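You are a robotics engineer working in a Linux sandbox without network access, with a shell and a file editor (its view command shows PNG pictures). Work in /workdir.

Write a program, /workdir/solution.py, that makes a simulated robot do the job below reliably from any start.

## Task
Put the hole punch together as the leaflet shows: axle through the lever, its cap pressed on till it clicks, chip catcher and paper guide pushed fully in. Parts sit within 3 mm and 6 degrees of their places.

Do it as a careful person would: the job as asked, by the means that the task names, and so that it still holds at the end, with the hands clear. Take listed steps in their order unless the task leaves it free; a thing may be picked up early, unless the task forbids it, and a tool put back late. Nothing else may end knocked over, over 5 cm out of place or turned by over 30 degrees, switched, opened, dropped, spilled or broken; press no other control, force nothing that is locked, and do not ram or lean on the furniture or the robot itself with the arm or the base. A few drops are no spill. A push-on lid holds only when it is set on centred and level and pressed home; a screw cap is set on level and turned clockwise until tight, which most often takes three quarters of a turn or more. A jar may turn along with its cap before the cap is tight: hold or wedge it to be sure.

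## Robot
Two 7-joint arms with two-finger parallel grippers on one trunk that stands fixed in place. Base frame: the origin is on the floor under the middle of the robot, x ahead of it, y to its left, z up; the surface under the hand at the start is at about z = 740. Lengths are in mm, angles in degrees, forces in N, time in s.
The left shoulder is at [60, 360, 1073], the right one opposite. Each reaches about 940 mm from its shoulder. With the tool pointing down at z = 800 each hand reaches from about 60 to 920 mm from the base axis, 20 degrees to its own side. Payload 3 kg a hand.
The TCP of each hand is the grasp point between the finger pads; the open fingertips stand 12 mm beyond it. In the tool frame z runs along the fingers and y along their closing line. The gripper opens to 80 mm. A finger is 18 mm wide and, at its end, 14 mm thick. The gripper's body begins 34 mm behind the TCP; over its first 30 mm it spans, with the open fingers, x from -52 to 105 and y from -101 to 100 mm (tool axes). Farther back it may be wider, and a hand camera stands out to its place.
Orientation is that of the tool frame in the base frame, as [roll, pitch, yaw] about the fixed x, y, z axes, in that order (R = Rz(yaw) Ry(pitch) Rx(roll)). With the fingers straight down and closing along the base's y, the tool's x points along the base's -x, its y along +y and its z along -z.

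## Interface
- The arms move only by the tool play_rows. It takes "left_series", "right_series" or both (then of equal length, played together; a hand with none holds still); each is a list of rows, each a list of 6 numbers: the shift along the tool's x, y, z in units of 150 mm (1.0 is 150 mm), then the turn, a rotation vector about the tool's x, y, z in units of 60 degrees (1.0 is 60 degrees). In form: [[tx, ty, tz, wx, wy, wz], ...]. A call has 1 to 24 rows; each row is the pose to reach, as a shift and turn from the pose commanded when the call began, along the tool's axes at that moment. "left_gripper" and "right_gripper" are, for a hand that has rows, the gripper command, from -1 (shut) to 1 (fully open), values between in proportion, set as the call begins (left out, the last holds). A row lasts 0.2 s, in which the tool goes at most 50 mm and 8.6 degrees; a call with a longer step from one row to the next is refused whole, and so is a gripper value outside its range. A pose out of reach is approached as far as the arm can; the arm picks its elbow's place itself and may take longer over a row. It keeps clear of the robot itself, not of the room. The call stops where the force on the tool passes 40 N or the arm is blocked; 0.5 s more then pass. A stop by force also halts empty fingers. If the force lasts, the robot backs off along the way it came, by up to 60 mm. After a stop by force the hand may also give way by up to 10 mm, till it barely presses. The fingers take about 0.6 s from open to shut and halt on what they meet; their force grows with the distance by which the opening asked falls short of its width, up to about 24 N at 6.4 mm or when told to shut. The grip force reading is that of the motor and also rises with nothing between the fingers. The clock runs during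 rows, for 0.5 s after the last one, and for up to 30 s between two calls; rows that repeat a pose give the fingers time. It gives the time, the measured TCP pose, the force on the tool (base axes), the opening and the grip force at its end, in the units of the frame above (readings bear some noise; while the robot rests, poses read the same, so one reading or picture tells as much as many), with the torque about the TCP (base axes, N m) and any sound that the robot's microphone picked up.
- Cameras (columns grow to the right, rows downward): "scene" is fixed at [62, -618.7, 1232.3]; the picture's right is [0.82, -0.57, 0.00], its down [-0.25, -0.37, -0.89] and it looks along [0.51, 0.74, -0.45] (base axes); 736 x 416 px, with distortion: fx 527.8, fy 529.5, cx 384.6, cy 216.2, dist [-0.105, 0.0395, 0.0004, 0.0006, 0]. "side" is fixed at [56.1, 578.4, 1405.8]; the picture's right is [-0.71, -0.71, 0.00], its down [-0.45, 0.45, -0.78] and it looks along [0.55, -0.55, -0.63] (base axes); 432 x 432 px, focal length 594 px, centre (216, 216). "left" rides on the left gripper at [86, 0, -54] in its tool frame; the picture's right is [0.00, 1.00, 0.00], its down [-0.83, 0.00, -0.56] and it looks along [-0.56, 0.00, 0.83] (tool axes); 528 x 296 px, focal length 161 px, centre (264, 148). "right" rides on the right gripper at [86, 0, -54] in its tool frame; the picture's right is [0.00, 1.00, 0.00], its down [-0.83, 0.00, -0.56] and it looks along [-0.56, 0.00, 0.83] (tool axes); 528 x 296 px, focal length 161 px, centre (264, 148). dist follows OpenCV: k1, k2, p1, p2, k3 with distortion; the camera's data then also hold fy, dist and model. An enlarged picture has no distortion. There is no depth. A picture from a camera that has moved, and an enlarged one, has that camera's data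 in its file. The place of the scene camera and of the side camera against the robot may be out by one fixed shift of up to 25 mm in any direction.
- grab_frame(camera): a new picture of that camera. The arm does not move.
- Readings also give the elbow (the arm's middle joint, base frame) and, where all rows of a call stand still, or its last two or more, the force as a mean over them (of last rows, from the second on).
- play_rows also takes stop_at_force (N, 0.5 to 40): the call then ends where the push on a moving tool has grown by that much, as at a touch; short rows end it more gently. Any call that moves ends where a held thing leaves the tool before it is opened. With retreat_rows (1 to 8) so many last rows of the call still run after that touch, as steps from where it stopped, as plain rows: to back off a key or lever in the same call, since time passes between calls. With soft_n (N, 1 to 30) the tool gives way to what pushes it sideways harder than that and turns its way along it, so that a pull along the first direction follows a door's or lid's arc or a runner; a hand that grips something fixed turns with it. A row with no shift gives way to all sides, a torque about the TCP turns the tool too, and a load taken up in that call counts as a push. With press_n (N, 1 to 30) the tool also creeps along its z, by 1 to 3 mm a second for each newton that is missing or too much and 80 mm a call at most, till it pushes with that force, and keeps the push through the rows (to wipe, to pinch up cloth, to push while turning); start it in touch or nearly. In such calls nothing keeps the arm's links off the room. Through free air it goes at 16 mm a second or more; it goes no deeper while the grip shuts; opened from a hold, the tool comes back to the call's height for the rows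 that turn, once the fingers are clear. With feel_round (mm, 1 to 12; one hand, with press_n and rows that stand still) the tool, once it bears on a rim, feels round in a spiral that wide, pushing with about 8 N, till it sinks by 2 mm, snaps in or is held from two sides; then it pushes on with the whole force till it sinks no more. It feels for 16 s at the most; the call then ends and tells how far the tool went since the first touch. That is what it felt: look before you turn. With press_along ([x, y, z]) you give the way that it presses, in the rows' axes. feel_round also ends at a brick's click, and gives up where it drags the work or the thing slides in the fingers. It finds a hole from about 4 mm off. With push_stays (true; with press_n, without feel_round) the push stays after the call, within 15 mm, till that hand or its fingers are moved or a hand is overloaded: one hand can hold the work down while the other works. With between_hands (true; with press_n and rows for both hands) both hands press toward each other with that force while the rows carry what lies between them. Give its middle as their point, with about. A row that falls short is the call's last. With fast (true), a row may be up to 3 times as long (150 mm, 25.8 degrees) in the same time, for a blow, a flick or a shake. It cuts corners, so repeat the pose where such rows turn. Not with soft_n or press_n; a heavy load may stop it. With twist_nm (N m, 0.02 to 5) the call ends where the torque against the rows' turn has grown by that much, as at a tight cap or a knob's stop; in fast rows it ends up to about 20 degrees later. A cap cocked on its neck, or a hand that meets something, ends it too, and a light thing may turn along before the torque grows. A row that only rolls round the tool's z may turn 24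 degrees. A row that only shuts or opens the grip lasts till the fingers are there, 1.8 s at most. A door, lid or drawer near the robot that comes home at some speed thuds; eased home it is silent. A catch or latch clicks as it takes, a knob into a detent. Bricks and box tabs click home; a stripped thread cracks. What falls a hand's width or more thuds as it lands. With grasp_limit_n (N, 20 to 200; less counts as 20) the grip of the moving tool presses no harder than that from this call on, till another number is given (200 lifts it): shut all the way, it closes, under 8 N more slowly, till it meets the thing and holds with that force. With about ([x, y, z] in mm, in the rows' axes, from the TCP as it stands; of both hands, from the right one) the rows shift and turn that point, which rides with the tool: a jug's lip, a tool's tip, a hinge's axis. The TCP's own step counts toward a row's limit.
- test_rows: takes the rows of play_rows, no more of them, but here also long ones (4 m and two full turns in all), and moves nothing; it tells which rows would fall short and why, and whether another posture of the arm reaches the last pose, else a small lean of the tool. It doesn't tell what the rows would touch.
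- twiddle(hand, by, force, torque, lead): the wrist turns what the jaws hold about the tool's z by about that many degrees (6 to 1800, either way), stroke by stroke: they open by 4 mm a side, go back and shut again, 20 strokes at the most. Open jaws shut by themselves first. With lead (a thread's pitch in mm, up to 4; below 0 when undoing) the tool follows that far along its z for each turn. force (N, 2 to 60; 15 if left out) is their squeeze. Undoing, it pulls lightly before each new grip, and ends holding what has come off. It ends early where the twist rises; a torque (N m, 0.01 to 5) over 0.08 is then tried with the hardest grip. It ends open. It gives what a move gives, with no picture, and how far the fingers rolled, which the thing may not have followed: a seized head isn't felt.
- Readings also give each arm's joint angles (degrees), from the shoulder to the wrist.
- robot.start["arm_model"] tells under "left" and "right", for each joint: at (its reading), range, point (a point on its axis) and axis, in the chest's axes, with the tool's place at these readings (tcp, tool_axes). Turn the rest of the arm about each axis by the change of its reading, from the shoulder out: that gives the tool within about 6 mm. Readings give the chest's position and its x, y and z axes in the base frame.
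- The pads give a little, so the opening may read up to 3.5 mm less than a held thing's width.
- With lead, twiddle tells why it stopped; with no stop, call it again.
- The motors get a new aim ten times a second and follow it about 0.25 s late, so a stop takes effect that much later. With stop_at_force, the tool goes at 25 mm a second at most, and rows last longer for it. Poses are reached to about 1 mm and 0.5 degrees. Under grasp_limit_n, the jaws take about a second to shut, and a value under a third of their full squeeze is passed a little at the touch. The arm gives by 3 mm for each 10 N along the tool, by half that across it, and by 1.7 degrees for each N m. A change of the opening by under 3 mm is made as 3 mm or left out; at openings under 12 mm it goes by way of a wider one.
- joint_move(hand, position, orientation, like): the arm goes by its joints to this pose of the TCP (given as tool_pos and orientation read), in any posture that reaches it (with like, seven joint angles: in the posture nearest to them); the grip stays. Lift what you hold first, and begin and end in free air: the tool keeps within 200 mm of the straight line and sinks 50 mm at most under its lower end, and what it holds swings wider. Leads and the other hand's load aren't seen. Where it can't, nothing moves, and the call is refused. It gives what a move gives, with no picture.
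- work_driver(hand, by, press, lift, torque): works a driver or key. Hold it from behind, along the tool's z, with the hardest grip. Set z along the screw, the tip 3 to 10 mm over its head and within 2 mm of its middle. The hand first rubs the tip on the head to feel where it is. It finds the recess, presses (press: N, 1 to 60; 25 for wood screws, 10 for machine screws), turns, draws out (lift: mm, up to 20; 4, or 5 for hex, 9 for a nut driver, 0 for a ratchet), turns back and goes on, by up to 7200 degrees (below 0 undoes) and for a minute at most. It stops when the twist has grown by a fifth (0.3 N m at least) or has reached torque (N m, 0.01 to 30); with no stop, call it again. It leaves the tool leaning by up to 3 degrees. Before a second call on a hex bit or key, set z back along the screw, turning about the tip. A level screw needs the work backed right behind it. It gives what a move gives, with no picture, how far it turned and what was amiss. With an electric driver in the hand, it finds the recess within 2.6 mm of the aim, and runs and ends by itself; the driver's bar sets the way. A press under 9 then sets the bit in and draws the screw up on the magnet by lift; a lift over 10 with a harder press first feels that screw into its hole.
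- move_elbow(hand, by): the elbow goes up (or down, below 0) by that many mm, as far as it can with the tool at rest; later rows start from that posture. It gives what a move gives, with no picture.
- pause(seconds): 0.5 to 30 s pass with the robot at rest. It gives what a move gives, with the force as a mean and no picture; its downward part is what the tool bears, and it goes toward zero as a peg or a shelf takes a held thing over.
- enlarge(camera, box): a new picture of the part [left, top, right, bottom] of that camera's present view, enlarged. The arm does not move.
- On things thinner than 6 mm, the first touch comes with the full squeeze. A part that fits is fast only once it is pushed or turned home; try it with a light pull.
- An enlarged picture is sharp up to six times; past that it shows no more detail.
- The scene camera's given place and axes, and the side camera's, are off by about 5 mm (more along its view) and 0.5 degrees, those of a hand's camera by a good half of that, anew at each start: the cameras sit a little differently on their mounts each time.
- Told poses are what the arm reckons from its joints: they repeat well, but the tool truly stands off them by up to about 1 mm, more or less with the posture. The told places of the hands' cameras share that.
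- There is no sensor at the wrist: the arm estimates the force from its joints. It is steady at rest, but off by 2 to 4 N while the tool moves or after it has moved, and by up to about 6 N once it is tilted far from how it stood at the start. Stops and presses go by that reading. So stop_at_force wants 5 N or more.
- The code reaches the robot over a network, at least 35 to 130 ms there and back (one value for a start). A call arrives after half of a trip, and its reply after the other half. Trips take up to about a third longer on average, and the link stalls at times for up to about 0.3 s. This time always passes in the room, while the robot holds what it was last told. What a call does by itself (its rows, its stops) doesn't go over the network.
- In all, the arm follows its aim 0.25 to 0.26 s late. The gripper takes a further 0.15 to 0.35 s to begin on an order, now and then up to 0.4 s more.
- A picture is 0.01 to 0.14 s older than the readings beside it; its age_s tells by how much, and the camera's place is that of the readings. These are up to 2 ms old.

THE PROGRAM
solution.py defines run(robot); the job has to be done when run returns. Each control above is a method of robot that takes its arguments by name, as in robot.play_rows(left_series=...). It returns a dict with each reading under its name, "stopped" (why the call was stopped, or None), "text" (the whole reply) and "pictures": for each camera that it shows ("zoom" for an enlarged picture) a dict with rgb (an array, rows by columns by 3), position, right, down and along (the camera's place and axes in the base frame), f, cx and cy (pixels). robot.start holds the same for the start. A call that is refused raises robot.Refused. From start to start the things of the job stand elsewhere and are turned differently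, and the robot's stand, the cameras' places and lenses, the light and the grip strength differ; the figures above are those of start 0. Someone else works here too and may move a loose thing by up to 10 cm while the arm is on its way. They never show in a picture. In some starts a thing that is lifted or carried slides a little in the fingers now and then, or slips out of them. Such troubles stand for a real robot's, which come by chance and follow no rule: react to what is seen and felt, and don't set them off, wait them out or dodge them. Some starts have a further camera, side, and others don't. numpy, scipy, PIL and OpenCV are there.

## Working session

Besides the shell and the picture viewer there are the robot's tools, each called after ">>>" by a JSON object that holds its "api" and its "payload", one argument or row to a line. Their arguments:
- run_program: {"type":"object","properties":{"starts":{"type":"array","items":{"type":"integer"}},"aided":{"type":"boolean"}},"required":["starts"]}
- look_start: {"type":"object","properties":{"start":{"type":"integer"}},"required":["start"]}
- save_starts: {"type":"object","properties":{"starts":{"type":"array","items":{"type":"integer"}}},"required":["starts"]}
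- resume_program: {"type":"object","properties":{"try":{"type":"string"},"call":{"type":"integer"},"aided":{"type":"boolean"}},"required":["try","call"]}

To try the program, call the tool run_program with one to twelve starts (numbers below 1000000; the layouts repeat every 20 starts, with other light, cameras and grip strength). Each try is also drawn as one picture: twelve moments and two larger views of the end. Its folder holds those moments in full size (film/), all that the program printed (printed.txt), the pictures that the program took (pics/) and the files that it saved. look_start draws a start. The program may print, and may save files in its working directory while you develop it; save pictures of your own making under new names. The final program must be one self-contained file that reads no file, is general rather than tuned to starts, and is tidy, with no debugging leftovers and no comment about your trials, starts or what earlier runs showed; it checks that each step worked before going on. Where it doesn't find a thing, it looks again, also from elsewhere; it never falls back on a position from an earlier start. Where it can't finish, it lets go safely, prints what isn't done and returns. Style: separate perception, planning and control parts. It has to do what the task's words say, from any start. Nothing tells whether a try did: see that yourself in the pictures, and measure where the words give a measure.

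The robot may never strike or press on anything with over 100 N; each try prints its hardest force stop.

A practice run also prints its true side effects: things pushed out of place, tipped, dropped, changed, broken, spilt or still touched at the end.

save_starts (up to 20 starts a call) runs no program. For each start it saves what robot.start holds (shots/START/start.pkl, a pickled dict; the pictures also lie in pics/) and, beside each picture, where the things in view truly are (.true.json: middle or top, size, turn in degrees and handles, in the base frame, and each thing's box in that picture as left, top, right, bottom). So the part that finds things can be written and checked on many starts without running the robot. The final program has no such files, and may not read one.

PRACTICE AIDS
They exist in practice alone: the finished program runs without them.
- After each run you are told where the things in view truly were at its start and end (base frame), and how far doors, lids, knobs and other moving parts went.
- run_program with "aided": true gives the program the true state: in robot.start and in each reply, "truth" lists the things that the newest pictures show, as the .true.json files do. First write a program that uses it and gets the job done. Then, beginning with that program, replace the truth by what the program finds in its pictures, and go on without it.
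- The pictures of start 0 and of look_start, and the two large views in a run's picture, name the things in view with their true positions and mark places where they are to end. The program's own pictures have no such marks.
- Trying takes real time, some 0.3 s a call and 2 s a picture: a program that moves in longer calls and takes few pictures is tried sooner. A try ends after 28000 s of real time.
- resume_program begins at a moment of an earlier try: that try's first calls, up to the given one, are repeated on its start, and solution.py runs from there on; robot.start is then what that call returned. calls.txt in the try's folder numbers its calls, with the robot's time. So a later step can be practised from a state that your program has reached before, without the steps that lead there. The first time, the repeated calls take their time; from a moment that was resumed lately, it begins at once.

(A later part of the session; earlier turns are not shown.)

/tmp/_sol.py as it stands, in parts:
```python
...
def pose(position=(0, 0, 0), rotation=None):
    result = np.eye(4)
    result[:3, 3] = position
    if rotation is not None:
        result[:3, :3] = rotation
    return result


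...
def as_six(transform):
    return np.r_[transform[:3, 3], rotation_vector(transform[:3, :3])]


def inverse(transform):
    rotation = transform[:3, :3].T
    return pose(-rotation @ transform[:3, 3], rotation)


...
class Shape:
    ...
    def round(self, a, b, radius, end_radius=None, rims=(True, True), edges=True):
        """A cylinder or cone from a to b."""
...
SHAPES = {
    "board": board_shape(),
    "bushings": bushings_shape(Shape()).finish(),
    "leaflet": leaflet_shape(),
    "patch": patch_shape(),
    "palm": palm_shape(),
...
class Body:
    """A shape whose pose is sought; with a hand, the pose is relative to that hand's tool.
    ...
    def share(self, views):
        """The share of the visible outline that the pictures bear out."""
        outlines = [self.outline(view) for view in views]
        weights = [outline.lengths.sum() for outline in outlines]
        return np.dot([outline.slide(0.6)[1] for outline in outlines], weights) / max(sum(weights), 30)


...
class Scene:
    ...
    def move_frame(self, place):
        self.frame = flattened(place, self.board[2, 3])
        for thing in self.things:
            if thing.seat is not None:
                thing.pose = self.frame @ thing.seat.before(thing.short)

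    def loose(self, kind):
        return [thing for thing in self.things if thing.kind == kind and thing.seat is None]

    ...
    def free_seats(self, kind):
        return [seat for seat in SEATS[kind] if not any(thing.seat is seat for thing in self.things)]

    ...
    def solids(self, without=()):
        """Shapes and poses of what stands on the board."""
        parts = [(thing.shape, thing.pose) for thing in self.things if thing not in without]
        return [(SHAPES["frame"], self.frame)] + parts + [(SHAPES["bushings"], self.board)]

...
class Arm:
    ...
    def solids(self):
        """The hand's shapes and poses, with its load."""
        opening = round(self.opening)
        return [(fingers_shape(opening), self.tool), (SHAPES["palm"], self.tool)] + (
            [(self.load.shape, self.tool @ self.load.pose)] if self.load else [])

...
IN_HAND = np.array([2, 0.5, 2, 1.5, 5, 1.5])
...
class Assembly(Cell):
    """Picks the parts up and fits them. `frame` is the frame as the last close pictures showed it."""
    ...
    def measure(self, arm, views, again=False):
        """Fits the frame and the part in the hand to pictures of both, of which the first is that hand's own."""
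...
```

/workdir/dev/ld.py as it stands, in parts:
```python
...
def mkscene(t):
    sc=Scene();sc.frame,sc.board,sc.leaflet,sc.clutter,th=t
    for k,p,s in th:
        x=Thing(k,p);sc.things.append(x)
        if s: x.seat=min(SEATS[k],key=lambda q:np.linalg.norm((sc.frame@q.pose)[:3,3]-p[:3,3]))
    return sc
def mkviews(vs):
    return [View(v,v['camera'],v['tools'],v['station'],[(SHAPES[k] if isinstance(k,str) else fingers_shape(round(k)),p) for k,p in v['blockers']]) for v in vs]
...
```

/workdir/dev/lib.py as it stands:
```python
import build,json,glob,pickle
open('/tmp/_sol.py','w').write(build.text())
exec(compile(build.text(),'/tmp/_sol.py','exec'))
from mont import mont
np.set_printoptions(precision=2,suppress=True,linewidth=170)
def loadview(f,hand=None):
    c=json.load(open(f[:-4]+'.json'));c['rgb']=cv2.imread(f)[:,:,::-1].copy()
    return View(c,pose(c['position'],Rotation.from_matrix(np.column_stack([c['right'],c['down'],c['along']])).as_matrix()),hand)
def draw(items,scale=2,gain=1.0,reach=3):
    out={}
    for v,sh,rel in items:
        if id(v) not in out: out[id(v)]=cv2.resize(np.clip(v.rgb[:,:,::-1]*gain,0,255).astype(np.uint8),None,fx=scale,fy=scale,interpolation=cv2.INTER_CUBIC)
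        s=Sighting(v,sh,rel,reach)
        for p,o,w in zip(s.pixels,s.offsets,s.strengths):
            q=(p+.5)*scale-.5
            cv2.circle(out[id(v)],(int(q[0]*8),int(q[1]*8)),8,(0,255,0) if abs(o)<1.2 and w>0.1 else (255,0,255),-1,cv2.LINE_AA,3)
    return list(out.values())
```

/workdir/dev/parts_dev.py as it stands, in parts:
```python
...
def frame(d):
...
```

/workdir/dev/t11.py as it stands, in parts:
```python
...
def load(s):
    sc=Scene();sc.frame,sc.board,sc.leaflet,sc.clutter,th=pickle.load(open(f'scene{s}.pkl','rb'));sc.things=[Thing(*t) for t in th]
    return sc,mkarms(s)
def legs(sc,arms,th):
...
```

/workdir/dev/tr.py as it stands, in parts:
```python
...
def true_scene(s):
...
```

View /tmp/m.png

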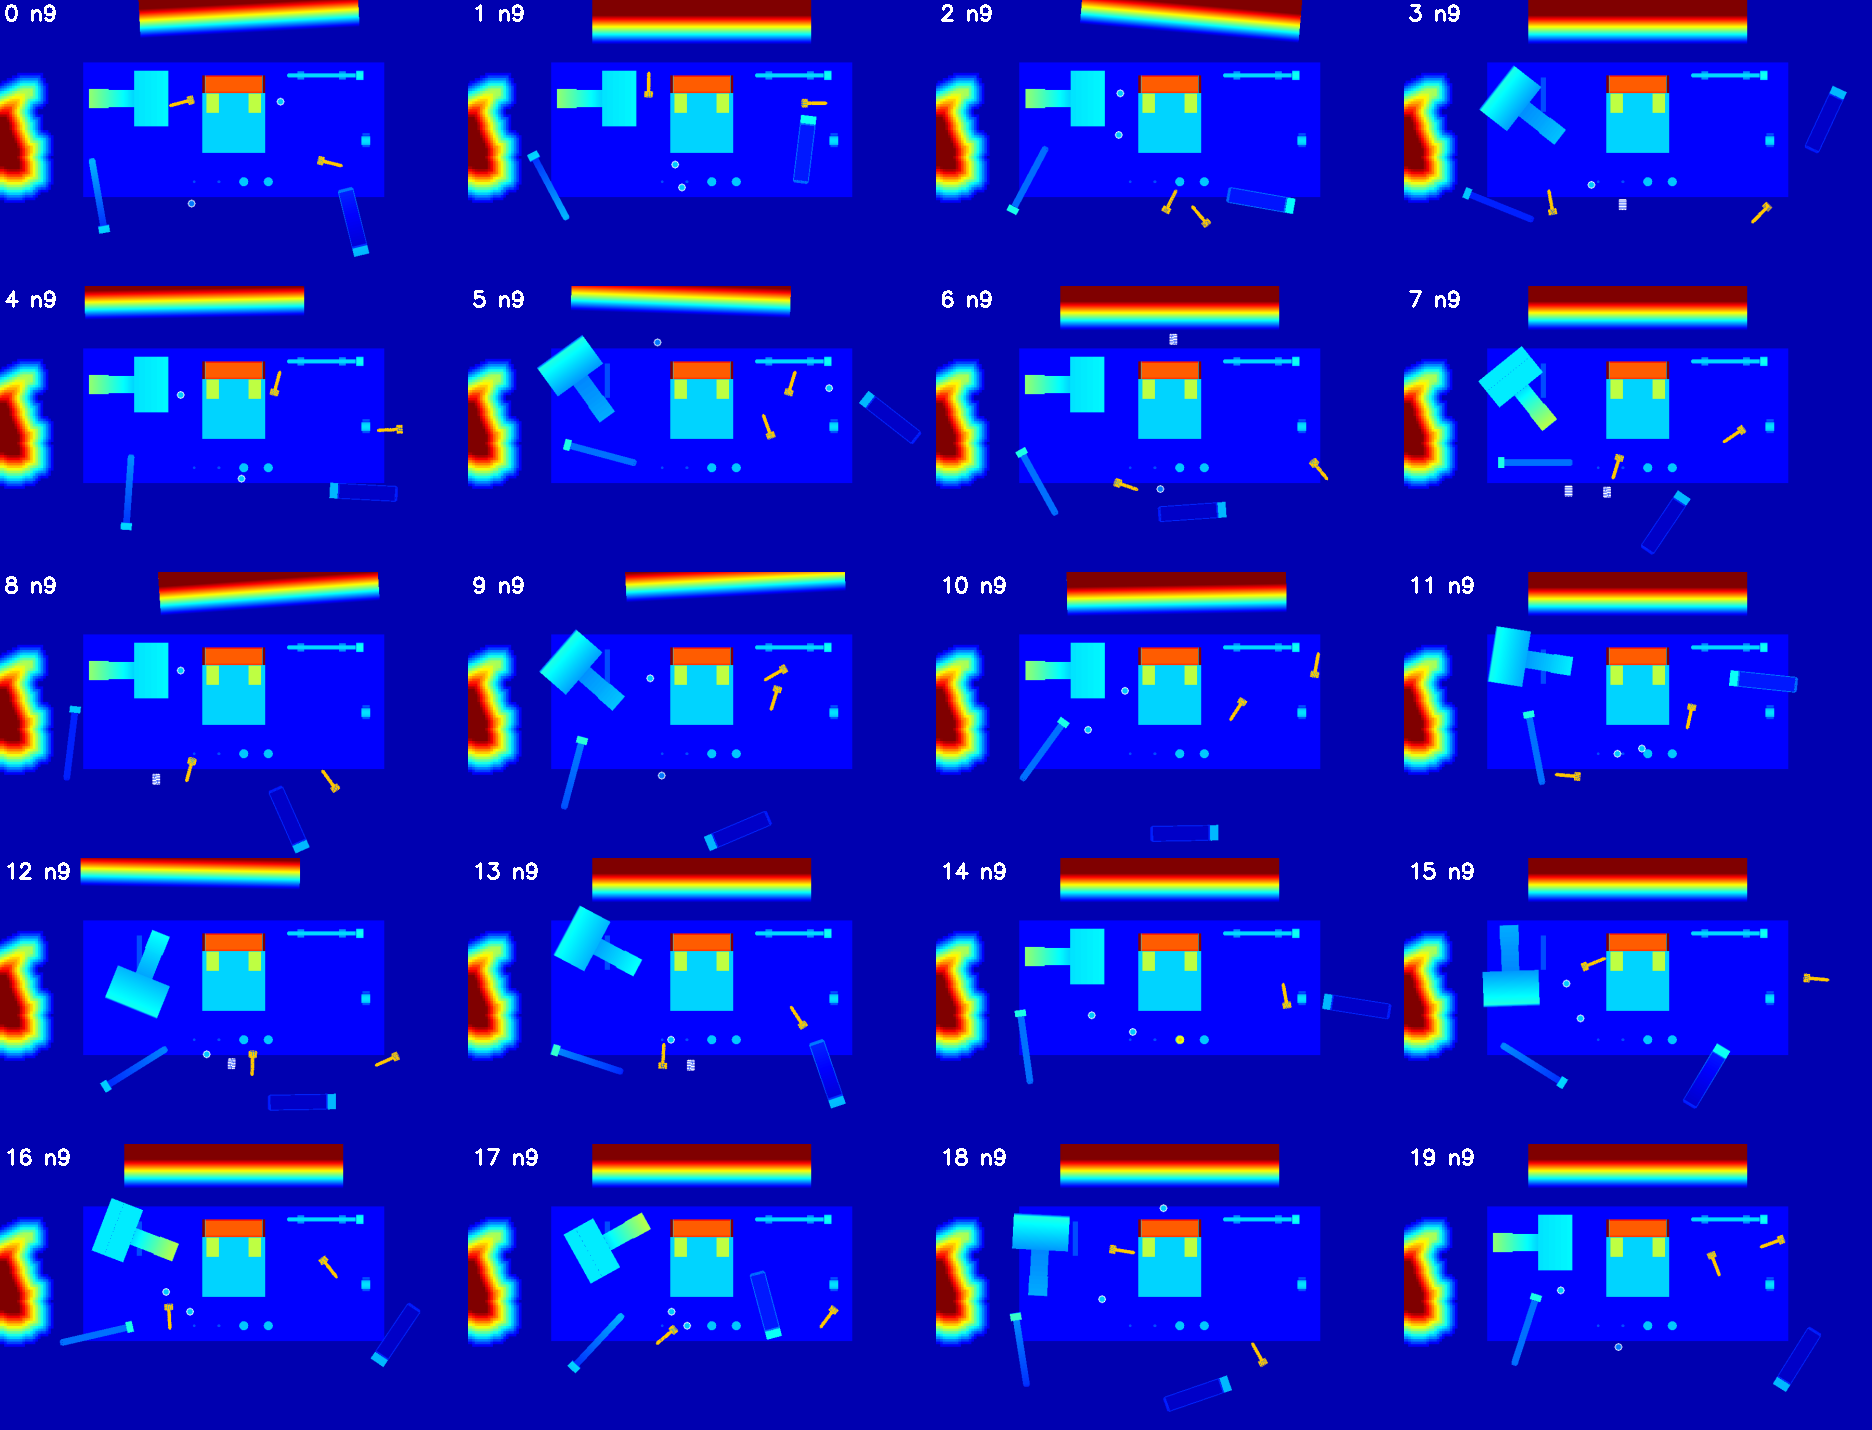

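```bash
cd /workdir/dev; export OMP_NUM_THREADS=1 OPENBLAS_NUM_THREADS=1; cat > t33.py <<'E'
from tr import *
kinds=sys.argv[1].split(',')
for s in map(int,sys.argv[2:]):
    sc,arms=true_scene(s);print('==',s,sc.frame[:3,3],flush=True)
    for kind in 'spring spring pin pin lever axle cap catcher guide'.split():
        th=sc.loose(kind)[0]
        if kind in kinds or kinds==['all']: legs(sc,arms,th)
        else: th.seat=sc.free_seats(kind)[0];sc.move_frame(sc.frame)
E
(timeout 570 python3 t33.py spring,pin 0 1 2 3 4 5 6 7 8 9 > /tmp/a.txt 2>&1 &); timeout 570 python3 t33.py spring,pin 10 11 12 13 14 15 16 17 18 19 > /tmp/b.txt 2>&1; sleep 20; cat /tmp/a.txt /tmp/b.txt | sed 's/  */ /g' | cut -c1-150
```

```text
== 0 [630. 35. 748.]
spring right 0.8 [-172. 81. 2.] ax1.0 | lean 0@ -0 yaw -0 camhigh | lean 0@ -45 yaw -18 camhigh | g [20. 0. 4.] short 0 12s
spring left 0.8 [ 24. -90. 10.] ax1.0 | lean11@ 72 yaw-108 camhigh | lean11@ -0 yaw 180 camhigh | g [20. 0. 1.] short 0 9s
pin left 1.3 [ 22. 101. 6.] ax0.1 | lean19@ -75 yaw 105 camhigh | lean19@ 90 yaw -90 camhigh | g [39.1 0. 8. ] STAGE [400. 71. 743.] 10s
pin right 1.9 [-230. 60. -2.] ax0.1 | lean48@ -90 yaw 90 camhigh | lean34@ -18 yaw -18 camlow | g [49.1 0. 7. ] short 0 2s
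pin left 2.1 [ -94. -186. 6.] ax0.1 | lean14@-104 yaw-104 camlow | lean68@ 36 yaw-144 camhigh | g [45.1 0. 7. ] short 0 1s
== 1 [680. 35. 748.]
spring left 0.6 [-97. 51. 10.] ax1.0 | lean11@ 162 yaw -18 camhigh | lean11@ -0 yaw 180 camhigh | g [18. 0. 0.] short 0 8s
spring left 0.6 [-141. 38. 10.] ax1.0 | lean11@ 144 yaw -36 camhigh | lean11@ -0 yaw 180 camhigh | g [18. 0. 0.] short 0 5s
pin NO PLAN [ 57. 102. 5.89] [-0.99 0.02 0.14]
pin NO PLAN [ 21. -217. 5.89] [0. 0.99 0.14]
== 2 [630. 35. 748.]
spring left 0.7 [40. 95. 10.] ax1.0 | lean11@ -90 yaw 90 camhigh | lean11@ -0 yaw 180 camhigh | g [18. 0. 4.] short 0 8s
spring right 0.6 [-40. 98. 10.] ax1.0 | lean11@ 18 yaw 18 camlow | lean11@ -0 yaw -0 camlow | g [18. 0. 0.] short 0 6s
pin right 2.9 [-167. -2. 2.] ax-0.1 | lean49@ -27 yaw 153 camhigh | lean45@ -36 yaw -36 camlow | g [47.1 0. 8. ] short 0 2s
pin left 2.2 [-195. -58. -2.] ax0.1 | lean48@ 40 yaw-140 camhigh | lean34@ 36 yaw 36 camlow | g [47.1 0. 7. ] short 0 1s
== 3 [730. -15. 748.]
spring right 3.1 [-174. 29. -1.] ax0.0 | lean23@ 0 yaw 0 camlow | lean67@ -18 yaw 162 camhigh | g [4. 0. 9.] short 0 7s
spring left 0.6 [-136. 89. 10.] ax1.0 | lean11@ 126 yaw -54 camhigh | lean11@ -0 yaw 180 camhigh | g [18. 0. 0.] short 0 4s
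pin right 2.7 [-169. 167. 2.] ax-0.1 | lean28@ 10 yaw 10 camlow | lean68@ -36 yaw 144 camhigh | g [45.1 0. 8. ] short 0 2s
pin left 7.1 [-192. -236. -2.] ax0.1 | lean 8@ -44 yaw -44 camlow | lean 8@ -90 yaw -90 camlow | g [43.1 0. 13. ] STAGE [500. -61. 743.] 6s
pin left 1.8 [-230. -70. -2.] ax0.1 | lean48@ 90 yaw -90 camhigh | lean34@ 36 yaw 36 camlow | g [47.1 0. 7. ] short 0 1s
== 4 [680. -15. 748.]
spring left 0.7 [-151. -15. 10.] ax1.0 | lean 0@ -45 yaw -18 camhigh | lean 0@ 45 yaw 18 camhigh | g [20. 0. 0.] short 0 8s
spring left 0.7 [ 10. 102. 10.] ax1.0 | lean11@ -90 yaw 90 camhigh | lean11@ -18 yaw 162 camhigh | g [18. 0. 0.] short 0 5s
pin NO PLAN [ 33. -83. 5.89] [-0.96 0.26 0.14]
pin right 2.4 [ -57. -300. 2.] ax-0.1 | lean28@ 93 yaw 93 camlow | lean68@ -36 yaw 144 camhigh | g [45.1 0. 8. ] short 0 1s
== 5 [630. 35. 748.]
spring left 1.0 [111. 85. 2.] ax1.0 | lean 0@ 180 yaw -0 camhigh | lean 0@ 180 yaw -0 camhigh | g [20. 0. 5.] short 0 8s
spring right 0.6 [ 23. -245. 10.] ax1.0 | lean11@-162 yaw 18 camhigh | lean11@ -0 yaw 180 camhigh | g [18. 0. 0.] short 0 4s
pin left 2.3 [ 33. -173. 6.] ax0.1 | lean15@ -17 yaw -17 camlow | lean68@ 36 yaw-144 camhigh | g [45.1 0. 7. ] short 0 2s
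pin left 2.7 [ -50. -126. 6.] ax0.1 | lean14@ 20 yaw 20 camlow | lean68@ 18 yaw-162 camhigh | g [45.1 0. 7. ] short 0 1s
== 6 [680. 135. 748.]
spring left 2.4 [117. -7. -1.] ax0.0 | lean 0@ 2 yaw 2 camhigh | lean 0@ -0 yaw -0 camhigh | g [16. 0. 8.] STAGE [580. 15. 755.] 51s
spring right 2.1 [-110. -120. 7.] ax0.0 | lean23@ 180 yaw 180 camlow | lean67@ -18 yaw 162 camhigh | g [4. 0. 9.] short 0 5s
spring right 0.8 [-171. 18. 2.] ax1.0 | lean 0@ -0 yaw -0 camhigh | lean 0@ -45 yaw -18 camhigh | g [20. 0. 5.] short 0 5s
pin left 1.9 [-165. 83. 2.] ax0.3 | lean48@-109 yaw 71 camhigh | lean23@ 36 yaw 36 camlow | g [47.1 0. 7. ] short 0 2s
pin right 1.6 [-135. -289. 3.] ax0.3 | lean25@-141 yaw 39 camhigh | lean45@ -18 yaw -18 camlow | g [47.1 0. 6. ] short 0 1s
== 7 [680. 35. 748.]
spring right 2.7 [-177. 59. -1.] ax0.0 | lean23@ 2 yaw 2 camlow | lean67@ -18 yaw 162 camhigh | g [4. 0. 9.] short 0 7s
spring right 2.7 [-175. 133. -1.] ax0.0 | lean23@ -0 yaw -0 camlow | lean68@ -18 yaw 162 camhigh | g [16. 0. 9.] short 0 4s
pin right 2.5 [-129. 41. 6.] ax0.1 | lean15@ 163 yaw 163 camlow | lean68@ -36 yaw 144 camhigh | g [49.1 0. 7. ] short 0 2s
pin right 2.5 [ -68. -184. 6.] ax0.1 | lean26@ 124 yaw 124 camlow | lean56@ -18 yaw 162 camhigh | g [47.1 0. 7. ] short 0 1s
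== 8 [630. 85. 748.]
spring left 0.9 [ 30. 102. 10.] ax1.0 | lean11@ -90 yaw 90 camhigh | lean11@ 18 yaw-162 camhigh | g [18. 0. 0.] short 0 8s
spring right 2.2 [-179. 149. -1.] ax0.0 | lean23@-178 yaw-178 camlow | lean67@ -18 yaw 162 camhigh | g [4. 0. 9.] short 0 5s
pin right 1.8 [-162. 85. 3.] ax0.3 | lean14@ 165 yaw 165 camlow | lean56@ -18 yaw 162 camhigh | g [47.1 0. 5. ] short 0 2s
pin left 2.4 [-181. -184. -2.] ax0.1 | lean15@ 36 yaw 36 camlow | lean68@ 36 yaw-144 camhigh | g [45.1 0. 7. ] short 0 1s
== 9 [630. 35. 748.]
== 10 [730. -15. 748.]
spring left 0.6 [-9. 86. 10.] ax1.0 | lean11@ -72 yaw -72 camlow | lean11@ 0 yaw -0 camlow | g [4. 0. 5.] short 0 7s
spring right 0.6 [-84. 157. 10.] ax1.0 | lean11@ 36 yaw 36 camlow | lean11@ -0 yaw -0 camlow | g [18. 0. 0.] short 0 4s
pin right 2.2 [ 41. -282. 6.] ax0.1 | lean14@ -10 yaw -10 camlow | lean68@ -36 yaw 144 camhigh | g [45.1 0. 7. ] short 0 2s
pin right 3.8 [ -46. -129. 6.] ax0.1 | lean15@ 147 yaw 147 camlow | lean68@ -18 yaw 162 camhigh | g [51.1 0. 6. ] short 0 1s
== 11 [630. -15. 748.]
spring left 0.6 [-130. 39. 10.] ax1.0 | lean11@ 108 yaw -72 camhigh | lean11@ -0 yaw 180 camhigh | g [18. 0. 0.] short 0 8s
spring right 0.9 [-120. -8. 10.] ax1.0 | lean11@-126 yaw 54 camhigh | lean11@ -0 yaw 180 camhigh | g [18. 0. 0.] short 0 6s
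pin left 7.2 [-172. 135. -2.] ax0.1 | lean 3@ 85 yaw -95 camhigh | lean 3@ 90 yaw -90 camhigh | g [45.1 0. 13. ] STAGE [400. -61. 743.] 8s
pin left 1.9 [-230. -70. -2.] ax0.1 | lean48@ 90 yaw -90 camhigh | lean34@ 18 yaw 18 camlow | g [49.1 0. 7. ] short 0 2s
pin right 1.1 [ -59. -100. 6.] ax0.1 | lean 3@ 168 yaw -12 camhigh | lean 3@ -90 yaw 90 camhigh | g [43.1 0. 8. ] STAGE [400. 51. 743.] 8s
pin right 2.0 [-230. 90. -2.] ax0.1 | lean48@ -90 yaw 90 camhigh | lean34@ -36 yaw -36 camlow | g [47.1 0. 7. ] short 0 2s
== 12 [630. -65. 748.]
spring left 3.3 [-176. 4. -1.] ax0.0 | lean23@ -4 yaw -4 camlow | lean68@ 18 yaw-162 camhigh | g [16. 0. 9.] short 0 8s
spring left 0.6 [-158. 52. 10.] ax1.0 | lean11@ 162 yaw -18 camhigh | lean11@ -18 yaw 162 camhigh | g [18. 0. 0.] short 0 4s
pin left 2.0 [-176. -36. 2.] ax0.3 | lean 5@ 178 yaw 178 camlow | lean68@ 36 yaw-144 camhigh | g [45.1 0. 7. ] short 0 2s
pin right 2.4 [-170. -294. -2.] ax0.1 | lean48@ 114 yaw -66 camhigh | lean34@ -36 yaw -36 camlow | g [47.1 0. 7. ] short 0 1s
== 13 [730. 35. 748.]
spring right 2.7 [-179. 21. -1.] ax0.0 | lean23@ -2 yaw -2 camlow | lean68@ -18 yaw 162 camhigh | g [16. 0. 9.] short 0 8s
spring right 0.6 [-130. 59. 10.] ax1.0 | lean11@ -72 yaw 108 camhigh | lean11@ 18 yaw-162 camhigh | g [18. 0. 0.] short 0 5s
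pin right 2.5 [-161. 74. 2.] ax-0.1 | lean28@ -3 yaw -3 camlow | lean68@ -36 yaw 144 camhigh | g [45.1 0. 8. ] short 0 2s
pin left 2.1 [ -86. -184. 6.] ax0.1 | lean15@ 33 yaw 33 camlow | lean68@ 36 yaw-144 camhigh | g [45.1 0. 7. ] short 0 1s
== 14 [630. 135. 748.]
spring right 0.6 [-83. 150. 10.] ax1.0 | lean11@ 72 yaw 72 camlow | lean11@ 18 yaw 18 camlow | g [18. 0. 0.] short 0 7s
spring right 0.6 [-115. 71. 10.] ax1.0 | lean11@ -36 yaw 144 camhigh | lean11@ -0 yaw 180 camhigh | g [18. 0. 0.] short 0 5s
pin right 1.0 [-130. -20. 24.] ax1.0 | lean 0@ 94 yaw 54 camhigh | lean 0@ -45 yaw -18 camhigh | g [45.1 0. 0. ] short 0 2s
pin NO PLAN [ -45. -222. 5.89] [-0.98 -0.17 0.14]
== 15 [630. 135. 748.]
spring left 0.6 [-22. 137. 10.] ax1.0 | lean11@ 162 yaw -18 camhigh | lean11@ 18 yaw-162 camhigh | g [18. 0. 0.] short 0 7s
spring right 0.6 [-89. 110. 10.] ax1.0 | lean11@ 36 yaw 36 camlow | lean11@ -0 yaw -0 camlow | g [18. 0. 0.] short 0 4s
pin left 2.7 [18. 84. 6.] ax0.1 | lean15@ -68 yaw -68 camlow | lean68@ 36 yaw-144 camhigh | g [45.1 0. 7. ] short 0 2s
pin right 2.2 [ -13. -344. -2.] ax0.1 | lean37@ -95 yaw 85 camhigh | lean45@ -18 yaw -18 camlow | g [45.1 0. 8. ] short 0 1s
== 16 [680. 35. 748.]
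spring right 0.6 [-103. 84. 10.] ax1.0 | lean11@-144 yaw 36 camhigh | lean11@ 18 yaw-162 camhigh | g [18. 0. 0.] short 0 7s
spring left 0.6 [-65. 130. 10.] ax1.0 | lean11@ 162 yaw -18 camhigh | lean11@ -0 yaw 180 camhigh | g [18. 0. 0.] short 0 5s
pin left 2.7 [-113. 124. 6.] ax0.1 | lean26@-177 yaw 3 camhigh | lean56@ 36 yaw 36 camlow | g [45.1 0. 8. ] short 0 2s
pin right 2.1 [ -19. -184. 6.] ax0.1 | lean15@-142 yaw-142 camlow | lean68@ -36 yaw 144 camhigh | g [45.1 0. 7. ] short 0 1s
== 17 [630. 35. 748.]
spring left 0.6 [-103. 58. 10.] ax1.0 | lean11@ 180 yaw -0 camhigh | lean11@ -0 yaw 180 camhigh | g [18. 0. 0.] short 0 8s
spring right 0.6 [-130. 28. 10.] ax1.0 | lean11@-108 yaw 72 camhigh | lean11@ -0 yaw 180 camhigh | g [18. 0. 0.] short 0 5s
pin right 2.6 [-150. 69. 5.] ax0.2 | lean12@ 130 yaw 130 camlow | lean68@ -18 yaw 162 camhigh | g [51.1 0. 5. ] short 0 2s
pin left 2.5 [-115. -242. 6.] ax0.1 | lean14@ 143 yaw 143 camlow | lean68@ 36 yaw-144 camhigh | g [45.1 0. 7. ] short 0 1s
== 18 [680. -15. 748.]
spring left 0.6 [-79. 130. 10.] ax1.0 | lean11@ 144 yaw -36 camhigh | lean11@ -18 yaw 162 camhigh | g [18. 0. 0.] short 0 6s
spring NO PLAN [96. 12. 10.] [0. 0. 1.]
pin left 2.3 [14. 91. 6.] ax0.1 | lean15@ -99 yaw -99 camlow | lean68@ 36 yaw-144 camhigh | g [49.1 0. 7. ] short 0 2s
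pin left 2.1 [-184. -170. -2.] ax0.1 | lean48@ 29 yaw-151 camhigh | lean34@ 18 yaw 18 camlow | g [49.1 0. 7. ] short 0 1s
== 19 [730. 35. 748.]
spring left 0.6 [-62. 148. 10.] ax1.0 | lean11@ 162 yaw -18 camhigh | lean11@ -18 yaw 162 camhigh | g [18. 0. 0.] short 0 5s
spring right 0.8 [-171. 37. 2.] ax1.0 | lean 0@ -0 yaw -0 camhigh | lean 0@ -0 yaw -0 camhigh | g [20. 0. 5.] short 0 4s
pin right 1.9 [ 29. -258. 6.] ax0.1 | lean48@ 110 yaw -70 camhigh | lean34@ -36 yaw -36 camlow | g [47.1 0. 7. ] short 0 2s
pin right 4.1 [ -12. -149. 6.] ax0.1 | lean14@-159 yaw-159 camlow | lean68@ -18 yaw 162 camhigh | g [43.1 0. 10. ] short 0 1s
```

```bash
cd /workdir/dev; cat /tmp/a.txt | tail -5 | cut -c1-150; cat t30.py; ls ../runs/*/v*_measure.pkl | wc -l; ls ../runs/*/v*_examine.pkl | wc -l; ls ../runs; du -sh ../runs; df -h . | tail -1
```

```text
spring  right 0.8 [-172.   77.    2.] ax1.0 | lean 0@  -0 yaw  -0 camhigh | lean 0@ -45 yaw -18 camhigh | g [20.  0.  4.] short 0 5s
pin     right 1.0 [  23. -141.    6.] ax0.1 | lean 3@ 120 yaw -60 camhigh | lean 3@ -90 yaw  90 camhigh | g [47.1  0.   8. ] STAGE [400.  71. 743.] 8s
pin     right 1.9 [-230.   60.   -2.] ax0.1 | lean48@ -90 yaw  90 camhigh | lean34@ -18 yaw -18 camlow | g [49.1  0.   7. ] short 0 3s
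pin     left  12.0 [ -24. -140.    6.] ax0.1 | lean18@  85 yaw -14 camhigh | lean 3@ 135 yaw -45 camhigh | g [53.1  0.  15. ] STAGE [523. -68. 751.] 8
pin     left  2.1 [ -90. -120.    6.] ax0.1 | lean26@ 135 yaw 135 camlow | lean56@  36 yaw-144 camhigh | g [45.1  0.   8. ] short 0 1s
# replay first measures: python3 t30.py RUN...
import sys,lib
from ld import *
class A: pass
def replay(f,pic=False):
    d=pickle.load(open(f,'rb'));vs=mkviews(d['views']);sc=mkscene(d['scene'])
    c=Assembly.__new__(Assembly);c.scene=sc;a=A();a.station=d['trusted'];a.load=Body(SHAPES[d['part']],d['load'],IN_HAND,d['hand'])
    for v in vs: v.blockers=[(s,p) for s,p in v.blockers if not any(s is q and np.allclose(p,r) for q,r in sc.solids())]+sc.solids()
    c.last_sight=mkviews([d['last']])[0]
    last={}
    r0=lib.refine
    def r(*x,**k): last['v']=r0(*x,**k);return last['v']
    lib.refine=r
    try: c.measure(a,vs)
    finally: lib.refine=r0
    part=inverse(c.frame.pose)@vs[0].tools[d['hand']]@a.load.pose
    dr={w.station:as_six(inverse(v.camera)@w.camera)[:3] for v,w in zip(vs,last['v'])}
    print(f[-28:-12],d['part'][:5],'part',part[:3,3],part[:3,0],'dload',as_six(a.load.pose@inverse(d['load']))[[0,2,4]],'sh %.2f %.2f'%(c.frame.share(last['v']),a.load.share(last['v'])),'drift',*list(dr.values())[1:])
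    return last['v'],[c.frame,a.load]
if __name__=='__main__':
  for run in sys.argv[1:]:
    for f in sorted(glob.glob('/workdir/runs/%s/v*_measure.pkl'%run)):
        if len({v['station'] for v in pickle.load(open(f,'rb'))['views']})==3: replay(f)
153
87
002_start1
003_start0
004_start0
005_start0
006_start0
007_start0
008_start0
009_start22
009_start23
009_start25
009_start26
009_start32
009_start34
009_start35
009_start36
009_start37
009_start38
010_start5
011_start1
012_start1
012_start11
012_start17
012_start2
013_start1
013_start11
013_start17
013_start2
014_start1
014_start11
014_start17
014_start2
015_start1
015_start11
015_start17
015_start2
016_start0
016_start1
016_start17
016_start9
017_start17
018_start17
019_start17
020_start17
021_start0
021_start1
021_start10
021_start4
2.0G	../runs
/dev/vda        252G  3.6G   78G   5% /
```

```bash
cd /workdir/dev; export OMP_NUM_THREADS=1 OPENBLAS_NUM_THREADS=1; cat > t30.py <<'E'
# replay measure sequences: python3 t30.py RUN...   (a sequence starts at a measure with 3 stations)
import sys,lib
from ld import *
class A: pass
def replay(f,prev=None):
    d=pickle.load(open(f,'rb'));vs=mkviews(d['views']);sc=mkscene(d['scene'])
    if 'last' not in d: return
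    c=Assembly.__new__(Assembly);c.scene=sc;a=A();a.station=d['trusted'];a.load=Body(SHAPES[d['part']],prev[1] if prev else d['load'],IN_HAND,d['hand'])
    for v in vs: v.blockers=[(s,p) for s,p in v.blockers if not any(s is q and np.allclose(p,r) for q,r in sc.solids())]+sc.solids()
    c.last_sight=mkviews([d['last']])[0]
    if prev: c.frame=Body(SHAPES['frame'],prev[0],None)
    last={};start=a.load.pose
    r0=lib.refine
    def r(*x,**k): last['v']=r0(*x,**k);return last['v']
    lib.refine=r
    try: c.measure(a,vs,again=bool(prev))
    except Setback as e: print(f[-28:-12],e);return
    finally: lib.refine=r0
    V=r0(last['v'],[Body(c.frame.shape,c.frame.pose,np.full(6,.01)),Body(a.load.shape,a.load.pose,np.full(6,.01),a.load.hand)],(1,.5),a.station)
    part=inverse(c.frame.pose)@vs[0].tools[d['hand']]@a.load.pose
    print('  ' if prev else '>>',f.split('/')[-2][:3],f.split('start')[1][:-12],d['part'][:5],(part[:3,3]).round(1),part[:3,0],'dl',as_six(a.load.pose@inverse(start))[[0,2,4]].round(1),'fr %.2f %.2f ld %.2f %.2f'%(c.frame.share(V[:1]),c.frame.share(V[1:]),a.load.share(V[:1]),a.load.share(V[1:])),flush=True)
    replay.views,replay.bodies=V,[c.frame,a.load]
    return c.frame.pose,a.load.pose
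if __name__=='__main__':
  for run in sys.argv[1:]:
    prev=None
    for f in sorted(glob.glob('/workdir/runs/%s/v*_measure.pkl'%run)):
        if len({v['station'] for v in pickle.load(open(f,'rb'))['views']})==3: prev=replay(f)
        elif prev: prev=replay(f,prev)
E
(python3 t30.py '021*' '018*' > /tmp/a0.txt 2>&1 &) ; python3 t30.py '016*' '015*' > /tmp/b0.txt 2>&1; sleep 15; cat /tmp/a0.txt | sed 's/  */ /g'; wc -l /tmp/b0.txt
```

```text
>> 021 0/v064 sprin [ 15.3 -39.2 63.6] [ 0.01 -0. 1. ] dl [ 1.3 -1.2 0.2] fr 0.39 0.39 ld 0.27 0.27
 021 0/v072 sprin [ 15.2 -39.8 51.9] [ 0. -0. 1.] dl [0. 0. 0.] fr 0.39 0.42 ld 0.22 0.38
>> 021 0/v106 sprin [15.8 42. 63.1] [-0. 0. 1.] dl [ 1.2 -0.1 -0. ] fr 0.34 0.40 ld 0.25 0.40
 021 0/v114 sprin [15.4 40.5 52.5] [-0.01 -0. 1. ] dl [-0. -0. -0.] fr 0.37 0.40 ld 0.15 0.36
>> 021 0/v152 pin [15.7 39.5 80.9] [-0.02 0. 1. ] dl [-0.1 -0. -1. ] fr 0.39 0.46 ld 0.43 0.42
 021 0/v159 pin [15.1 40.2 69.4] [-0. -0. 1.] dl [0. 0. 0.] fr 0.38 0.45 ld 0.40 0.34
 021 0/v163 pin [15.1 40. 49.2] [-0. -0. 1.] dl [-0. 0. 0.] fr 0.37 0.45 ld 0.39 0.40
>> 021 0/v219 pin [ 16.2 -41.8 80.6] [-0.01 0. 1. ] dl [ 0.1 -0.1 -0.7] fr 0.39 0.49 ld 0.45 0.38
 021 0/v227 pin [ 15.2 -39.7 69.5] [0. 0.01 1. ] dl [-0. 0. -0.] fr 0.40 0.42 ld 0.38 0.29
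 021 0/v235 pin [ 14.7 -40. 48.9] [0. 0.01 1. ] dl [0. 0. 0.] fr 0.40 0.43 ld 0.41 0.20
>> 021 0/v274 lever [ 57.4 -0.7 124. ] [-1. 0. -0.] dl [ 0.5 0.1 -0.2] fr 0.00 0.43 ld 0.44 0.43
 021 0/v283 lever [ 57.3 -0.8 110.8] [-1. 0. 0.] dl [-0. 0. 0.] fr 0.00 0.43 ld 0.46 0.46
 021 0/v292 lever [ 56.9 -0.6 110.7] [-0.95 -0. -0.3 ] dl [ 1.5 -0.3 -17.2] fr 0.05 0.46 ld 0.45 0.43
>> 021 1/v060 sprin [ 16.3 -36.8 65. ] [-0. -0. 1.] dl [ 1.1 -0.2 0. ] fr 0.34 0.43 ld 0.27 0.25
 021 1/v067 sprin [ 15. -40.3 52.6] [ 0. -0. 1.] dl [-0. -0. 0.] fr 0.36 0.43 ld 0.25 0.40
>> 021 1/v106 sprin [16.6 41.8 65.9] [ 0. -0.01 1. ] dl [1.2 0. 0.1] fr 0.22 0.41 ld 0.26 0.38
 021 1/v112 sprin [14.7 40.1 52.2] [-0. 0. 1.] dl [ 0. 0. -0.] fr 0.21 0.41 ld 0.28 0.34
>> 021 10/v062 sprin [ 14. -41.1 63.7] [-0. -0. 1.] dl [ 1.3 -0.1 0. ] fr 0.37 0.45 ld 0.32 0.30
 021 10/v068 sprin [ 15.1 -39.8 52.6] [-0. -0. 1.] dl [ 0. -0. -0.] fr 0.36 0.47 ld 0.30 0.18
>> 021 10/v102 sprin [12.7 40.9 67.8] [-0.05 -0. -1. ] dl [ 0.3 -3.2 3.1] fr 0.35 0.46 ld 0.22 0.24
>> 021 10/v175 sprin [14.5 40.8 64.6] [-0. 0. 1.] dl [-0.1 -1.2 -0.1] fr 0.46 0.43 ld 0.27 0.42
 021 10/v181 sprin [15. 39.6 52.5] [-0. 0. 1.] dl [-0. 0. 0.] fr 0.45 0.44 ld 0.27 0.39
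>> 021 10/v222 pin [15.6 38.4 82.8] [-0.01 0.01 1. ] dl [ 0.4 -0.9 0.7] fr 0.40 0.49 ld 0.56 0.50
 021 10/v230 pin [14.5 40.9 70.1] [0. 0. 1.] dl [-0. -0. 0.] fr 0.40 0.46 ld 0.49 0.40
 021 10/v238 pin [14.5 40. 49.2] [0. 0. 1.] dl [-0. -0. -0.] fr 0.40 0.43 ld 0.49 0.23
>> 021 10/v275 pin [ 16.9 -40.7 83.7] [-0.07 0.02 1. ] dl [ 0.9 -1.6 4. ] fr 0.21 0.50 ld 0.56 0.28
 021 10/v282 pin [ 17.7 -41.2 69.3] [-0. 0. 1.] dl [0. 0. 0.] fr 0.39 0.46 ld 0.48 0.08
 021 10/v290 pin [ 14.9 -40.3 48.7] [-0. 0. 1.] dl [ 0. 0. -0.] fr 0.37 0.43 ld 0.50 0.11
>> 021 4/v063 sprin [16.7 41. 63.8] [-0. -0.01 1. ] dl [0.1 0. 0. ] fr 0.37 0.39 ld 0.27 0.35
 021 4/v071 sprin [14.6 40.1 52.1] [0. 0. 1.] dl [ 0. 0. -0.] fr 0.35 0.37 ld 0.24 0.35
>> 021 4/v109 sprin [ 13. -40.7 61.3] [0.07 0.02 1. ] dl [-0.1 1.3 3.8] fr 0.36 0.39 ld 0.29 0.38
 021 4/v117 sprin [ 15. -40.2 52.9] [ 0. -0. 1.] dl [-0. -0. -0.] fr 0.35 0.37 ld 0.24 0.33
>> 021 4/v152 pin [13.7 41.2 84.7] [ 0.01 -0. 1. ] dl [ 1.5 -2.3 -0.4] fr 0.40 0.40 ld 0.53 0.36
 021 4/v160 pin [14.8 40.4 69.8] [ 0. -0. 1.] dl [-0. -0. 0.] fr 0.42 0.38 ld 0.55 0.27
 021 4/v168 pin [15.2 39.3 49.1] [ 0. -0. 1.] dl [-0. -0. 0.] fr 0.41 0.38 ld 0.56 0.15
19 /tmp/b0.txt
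```

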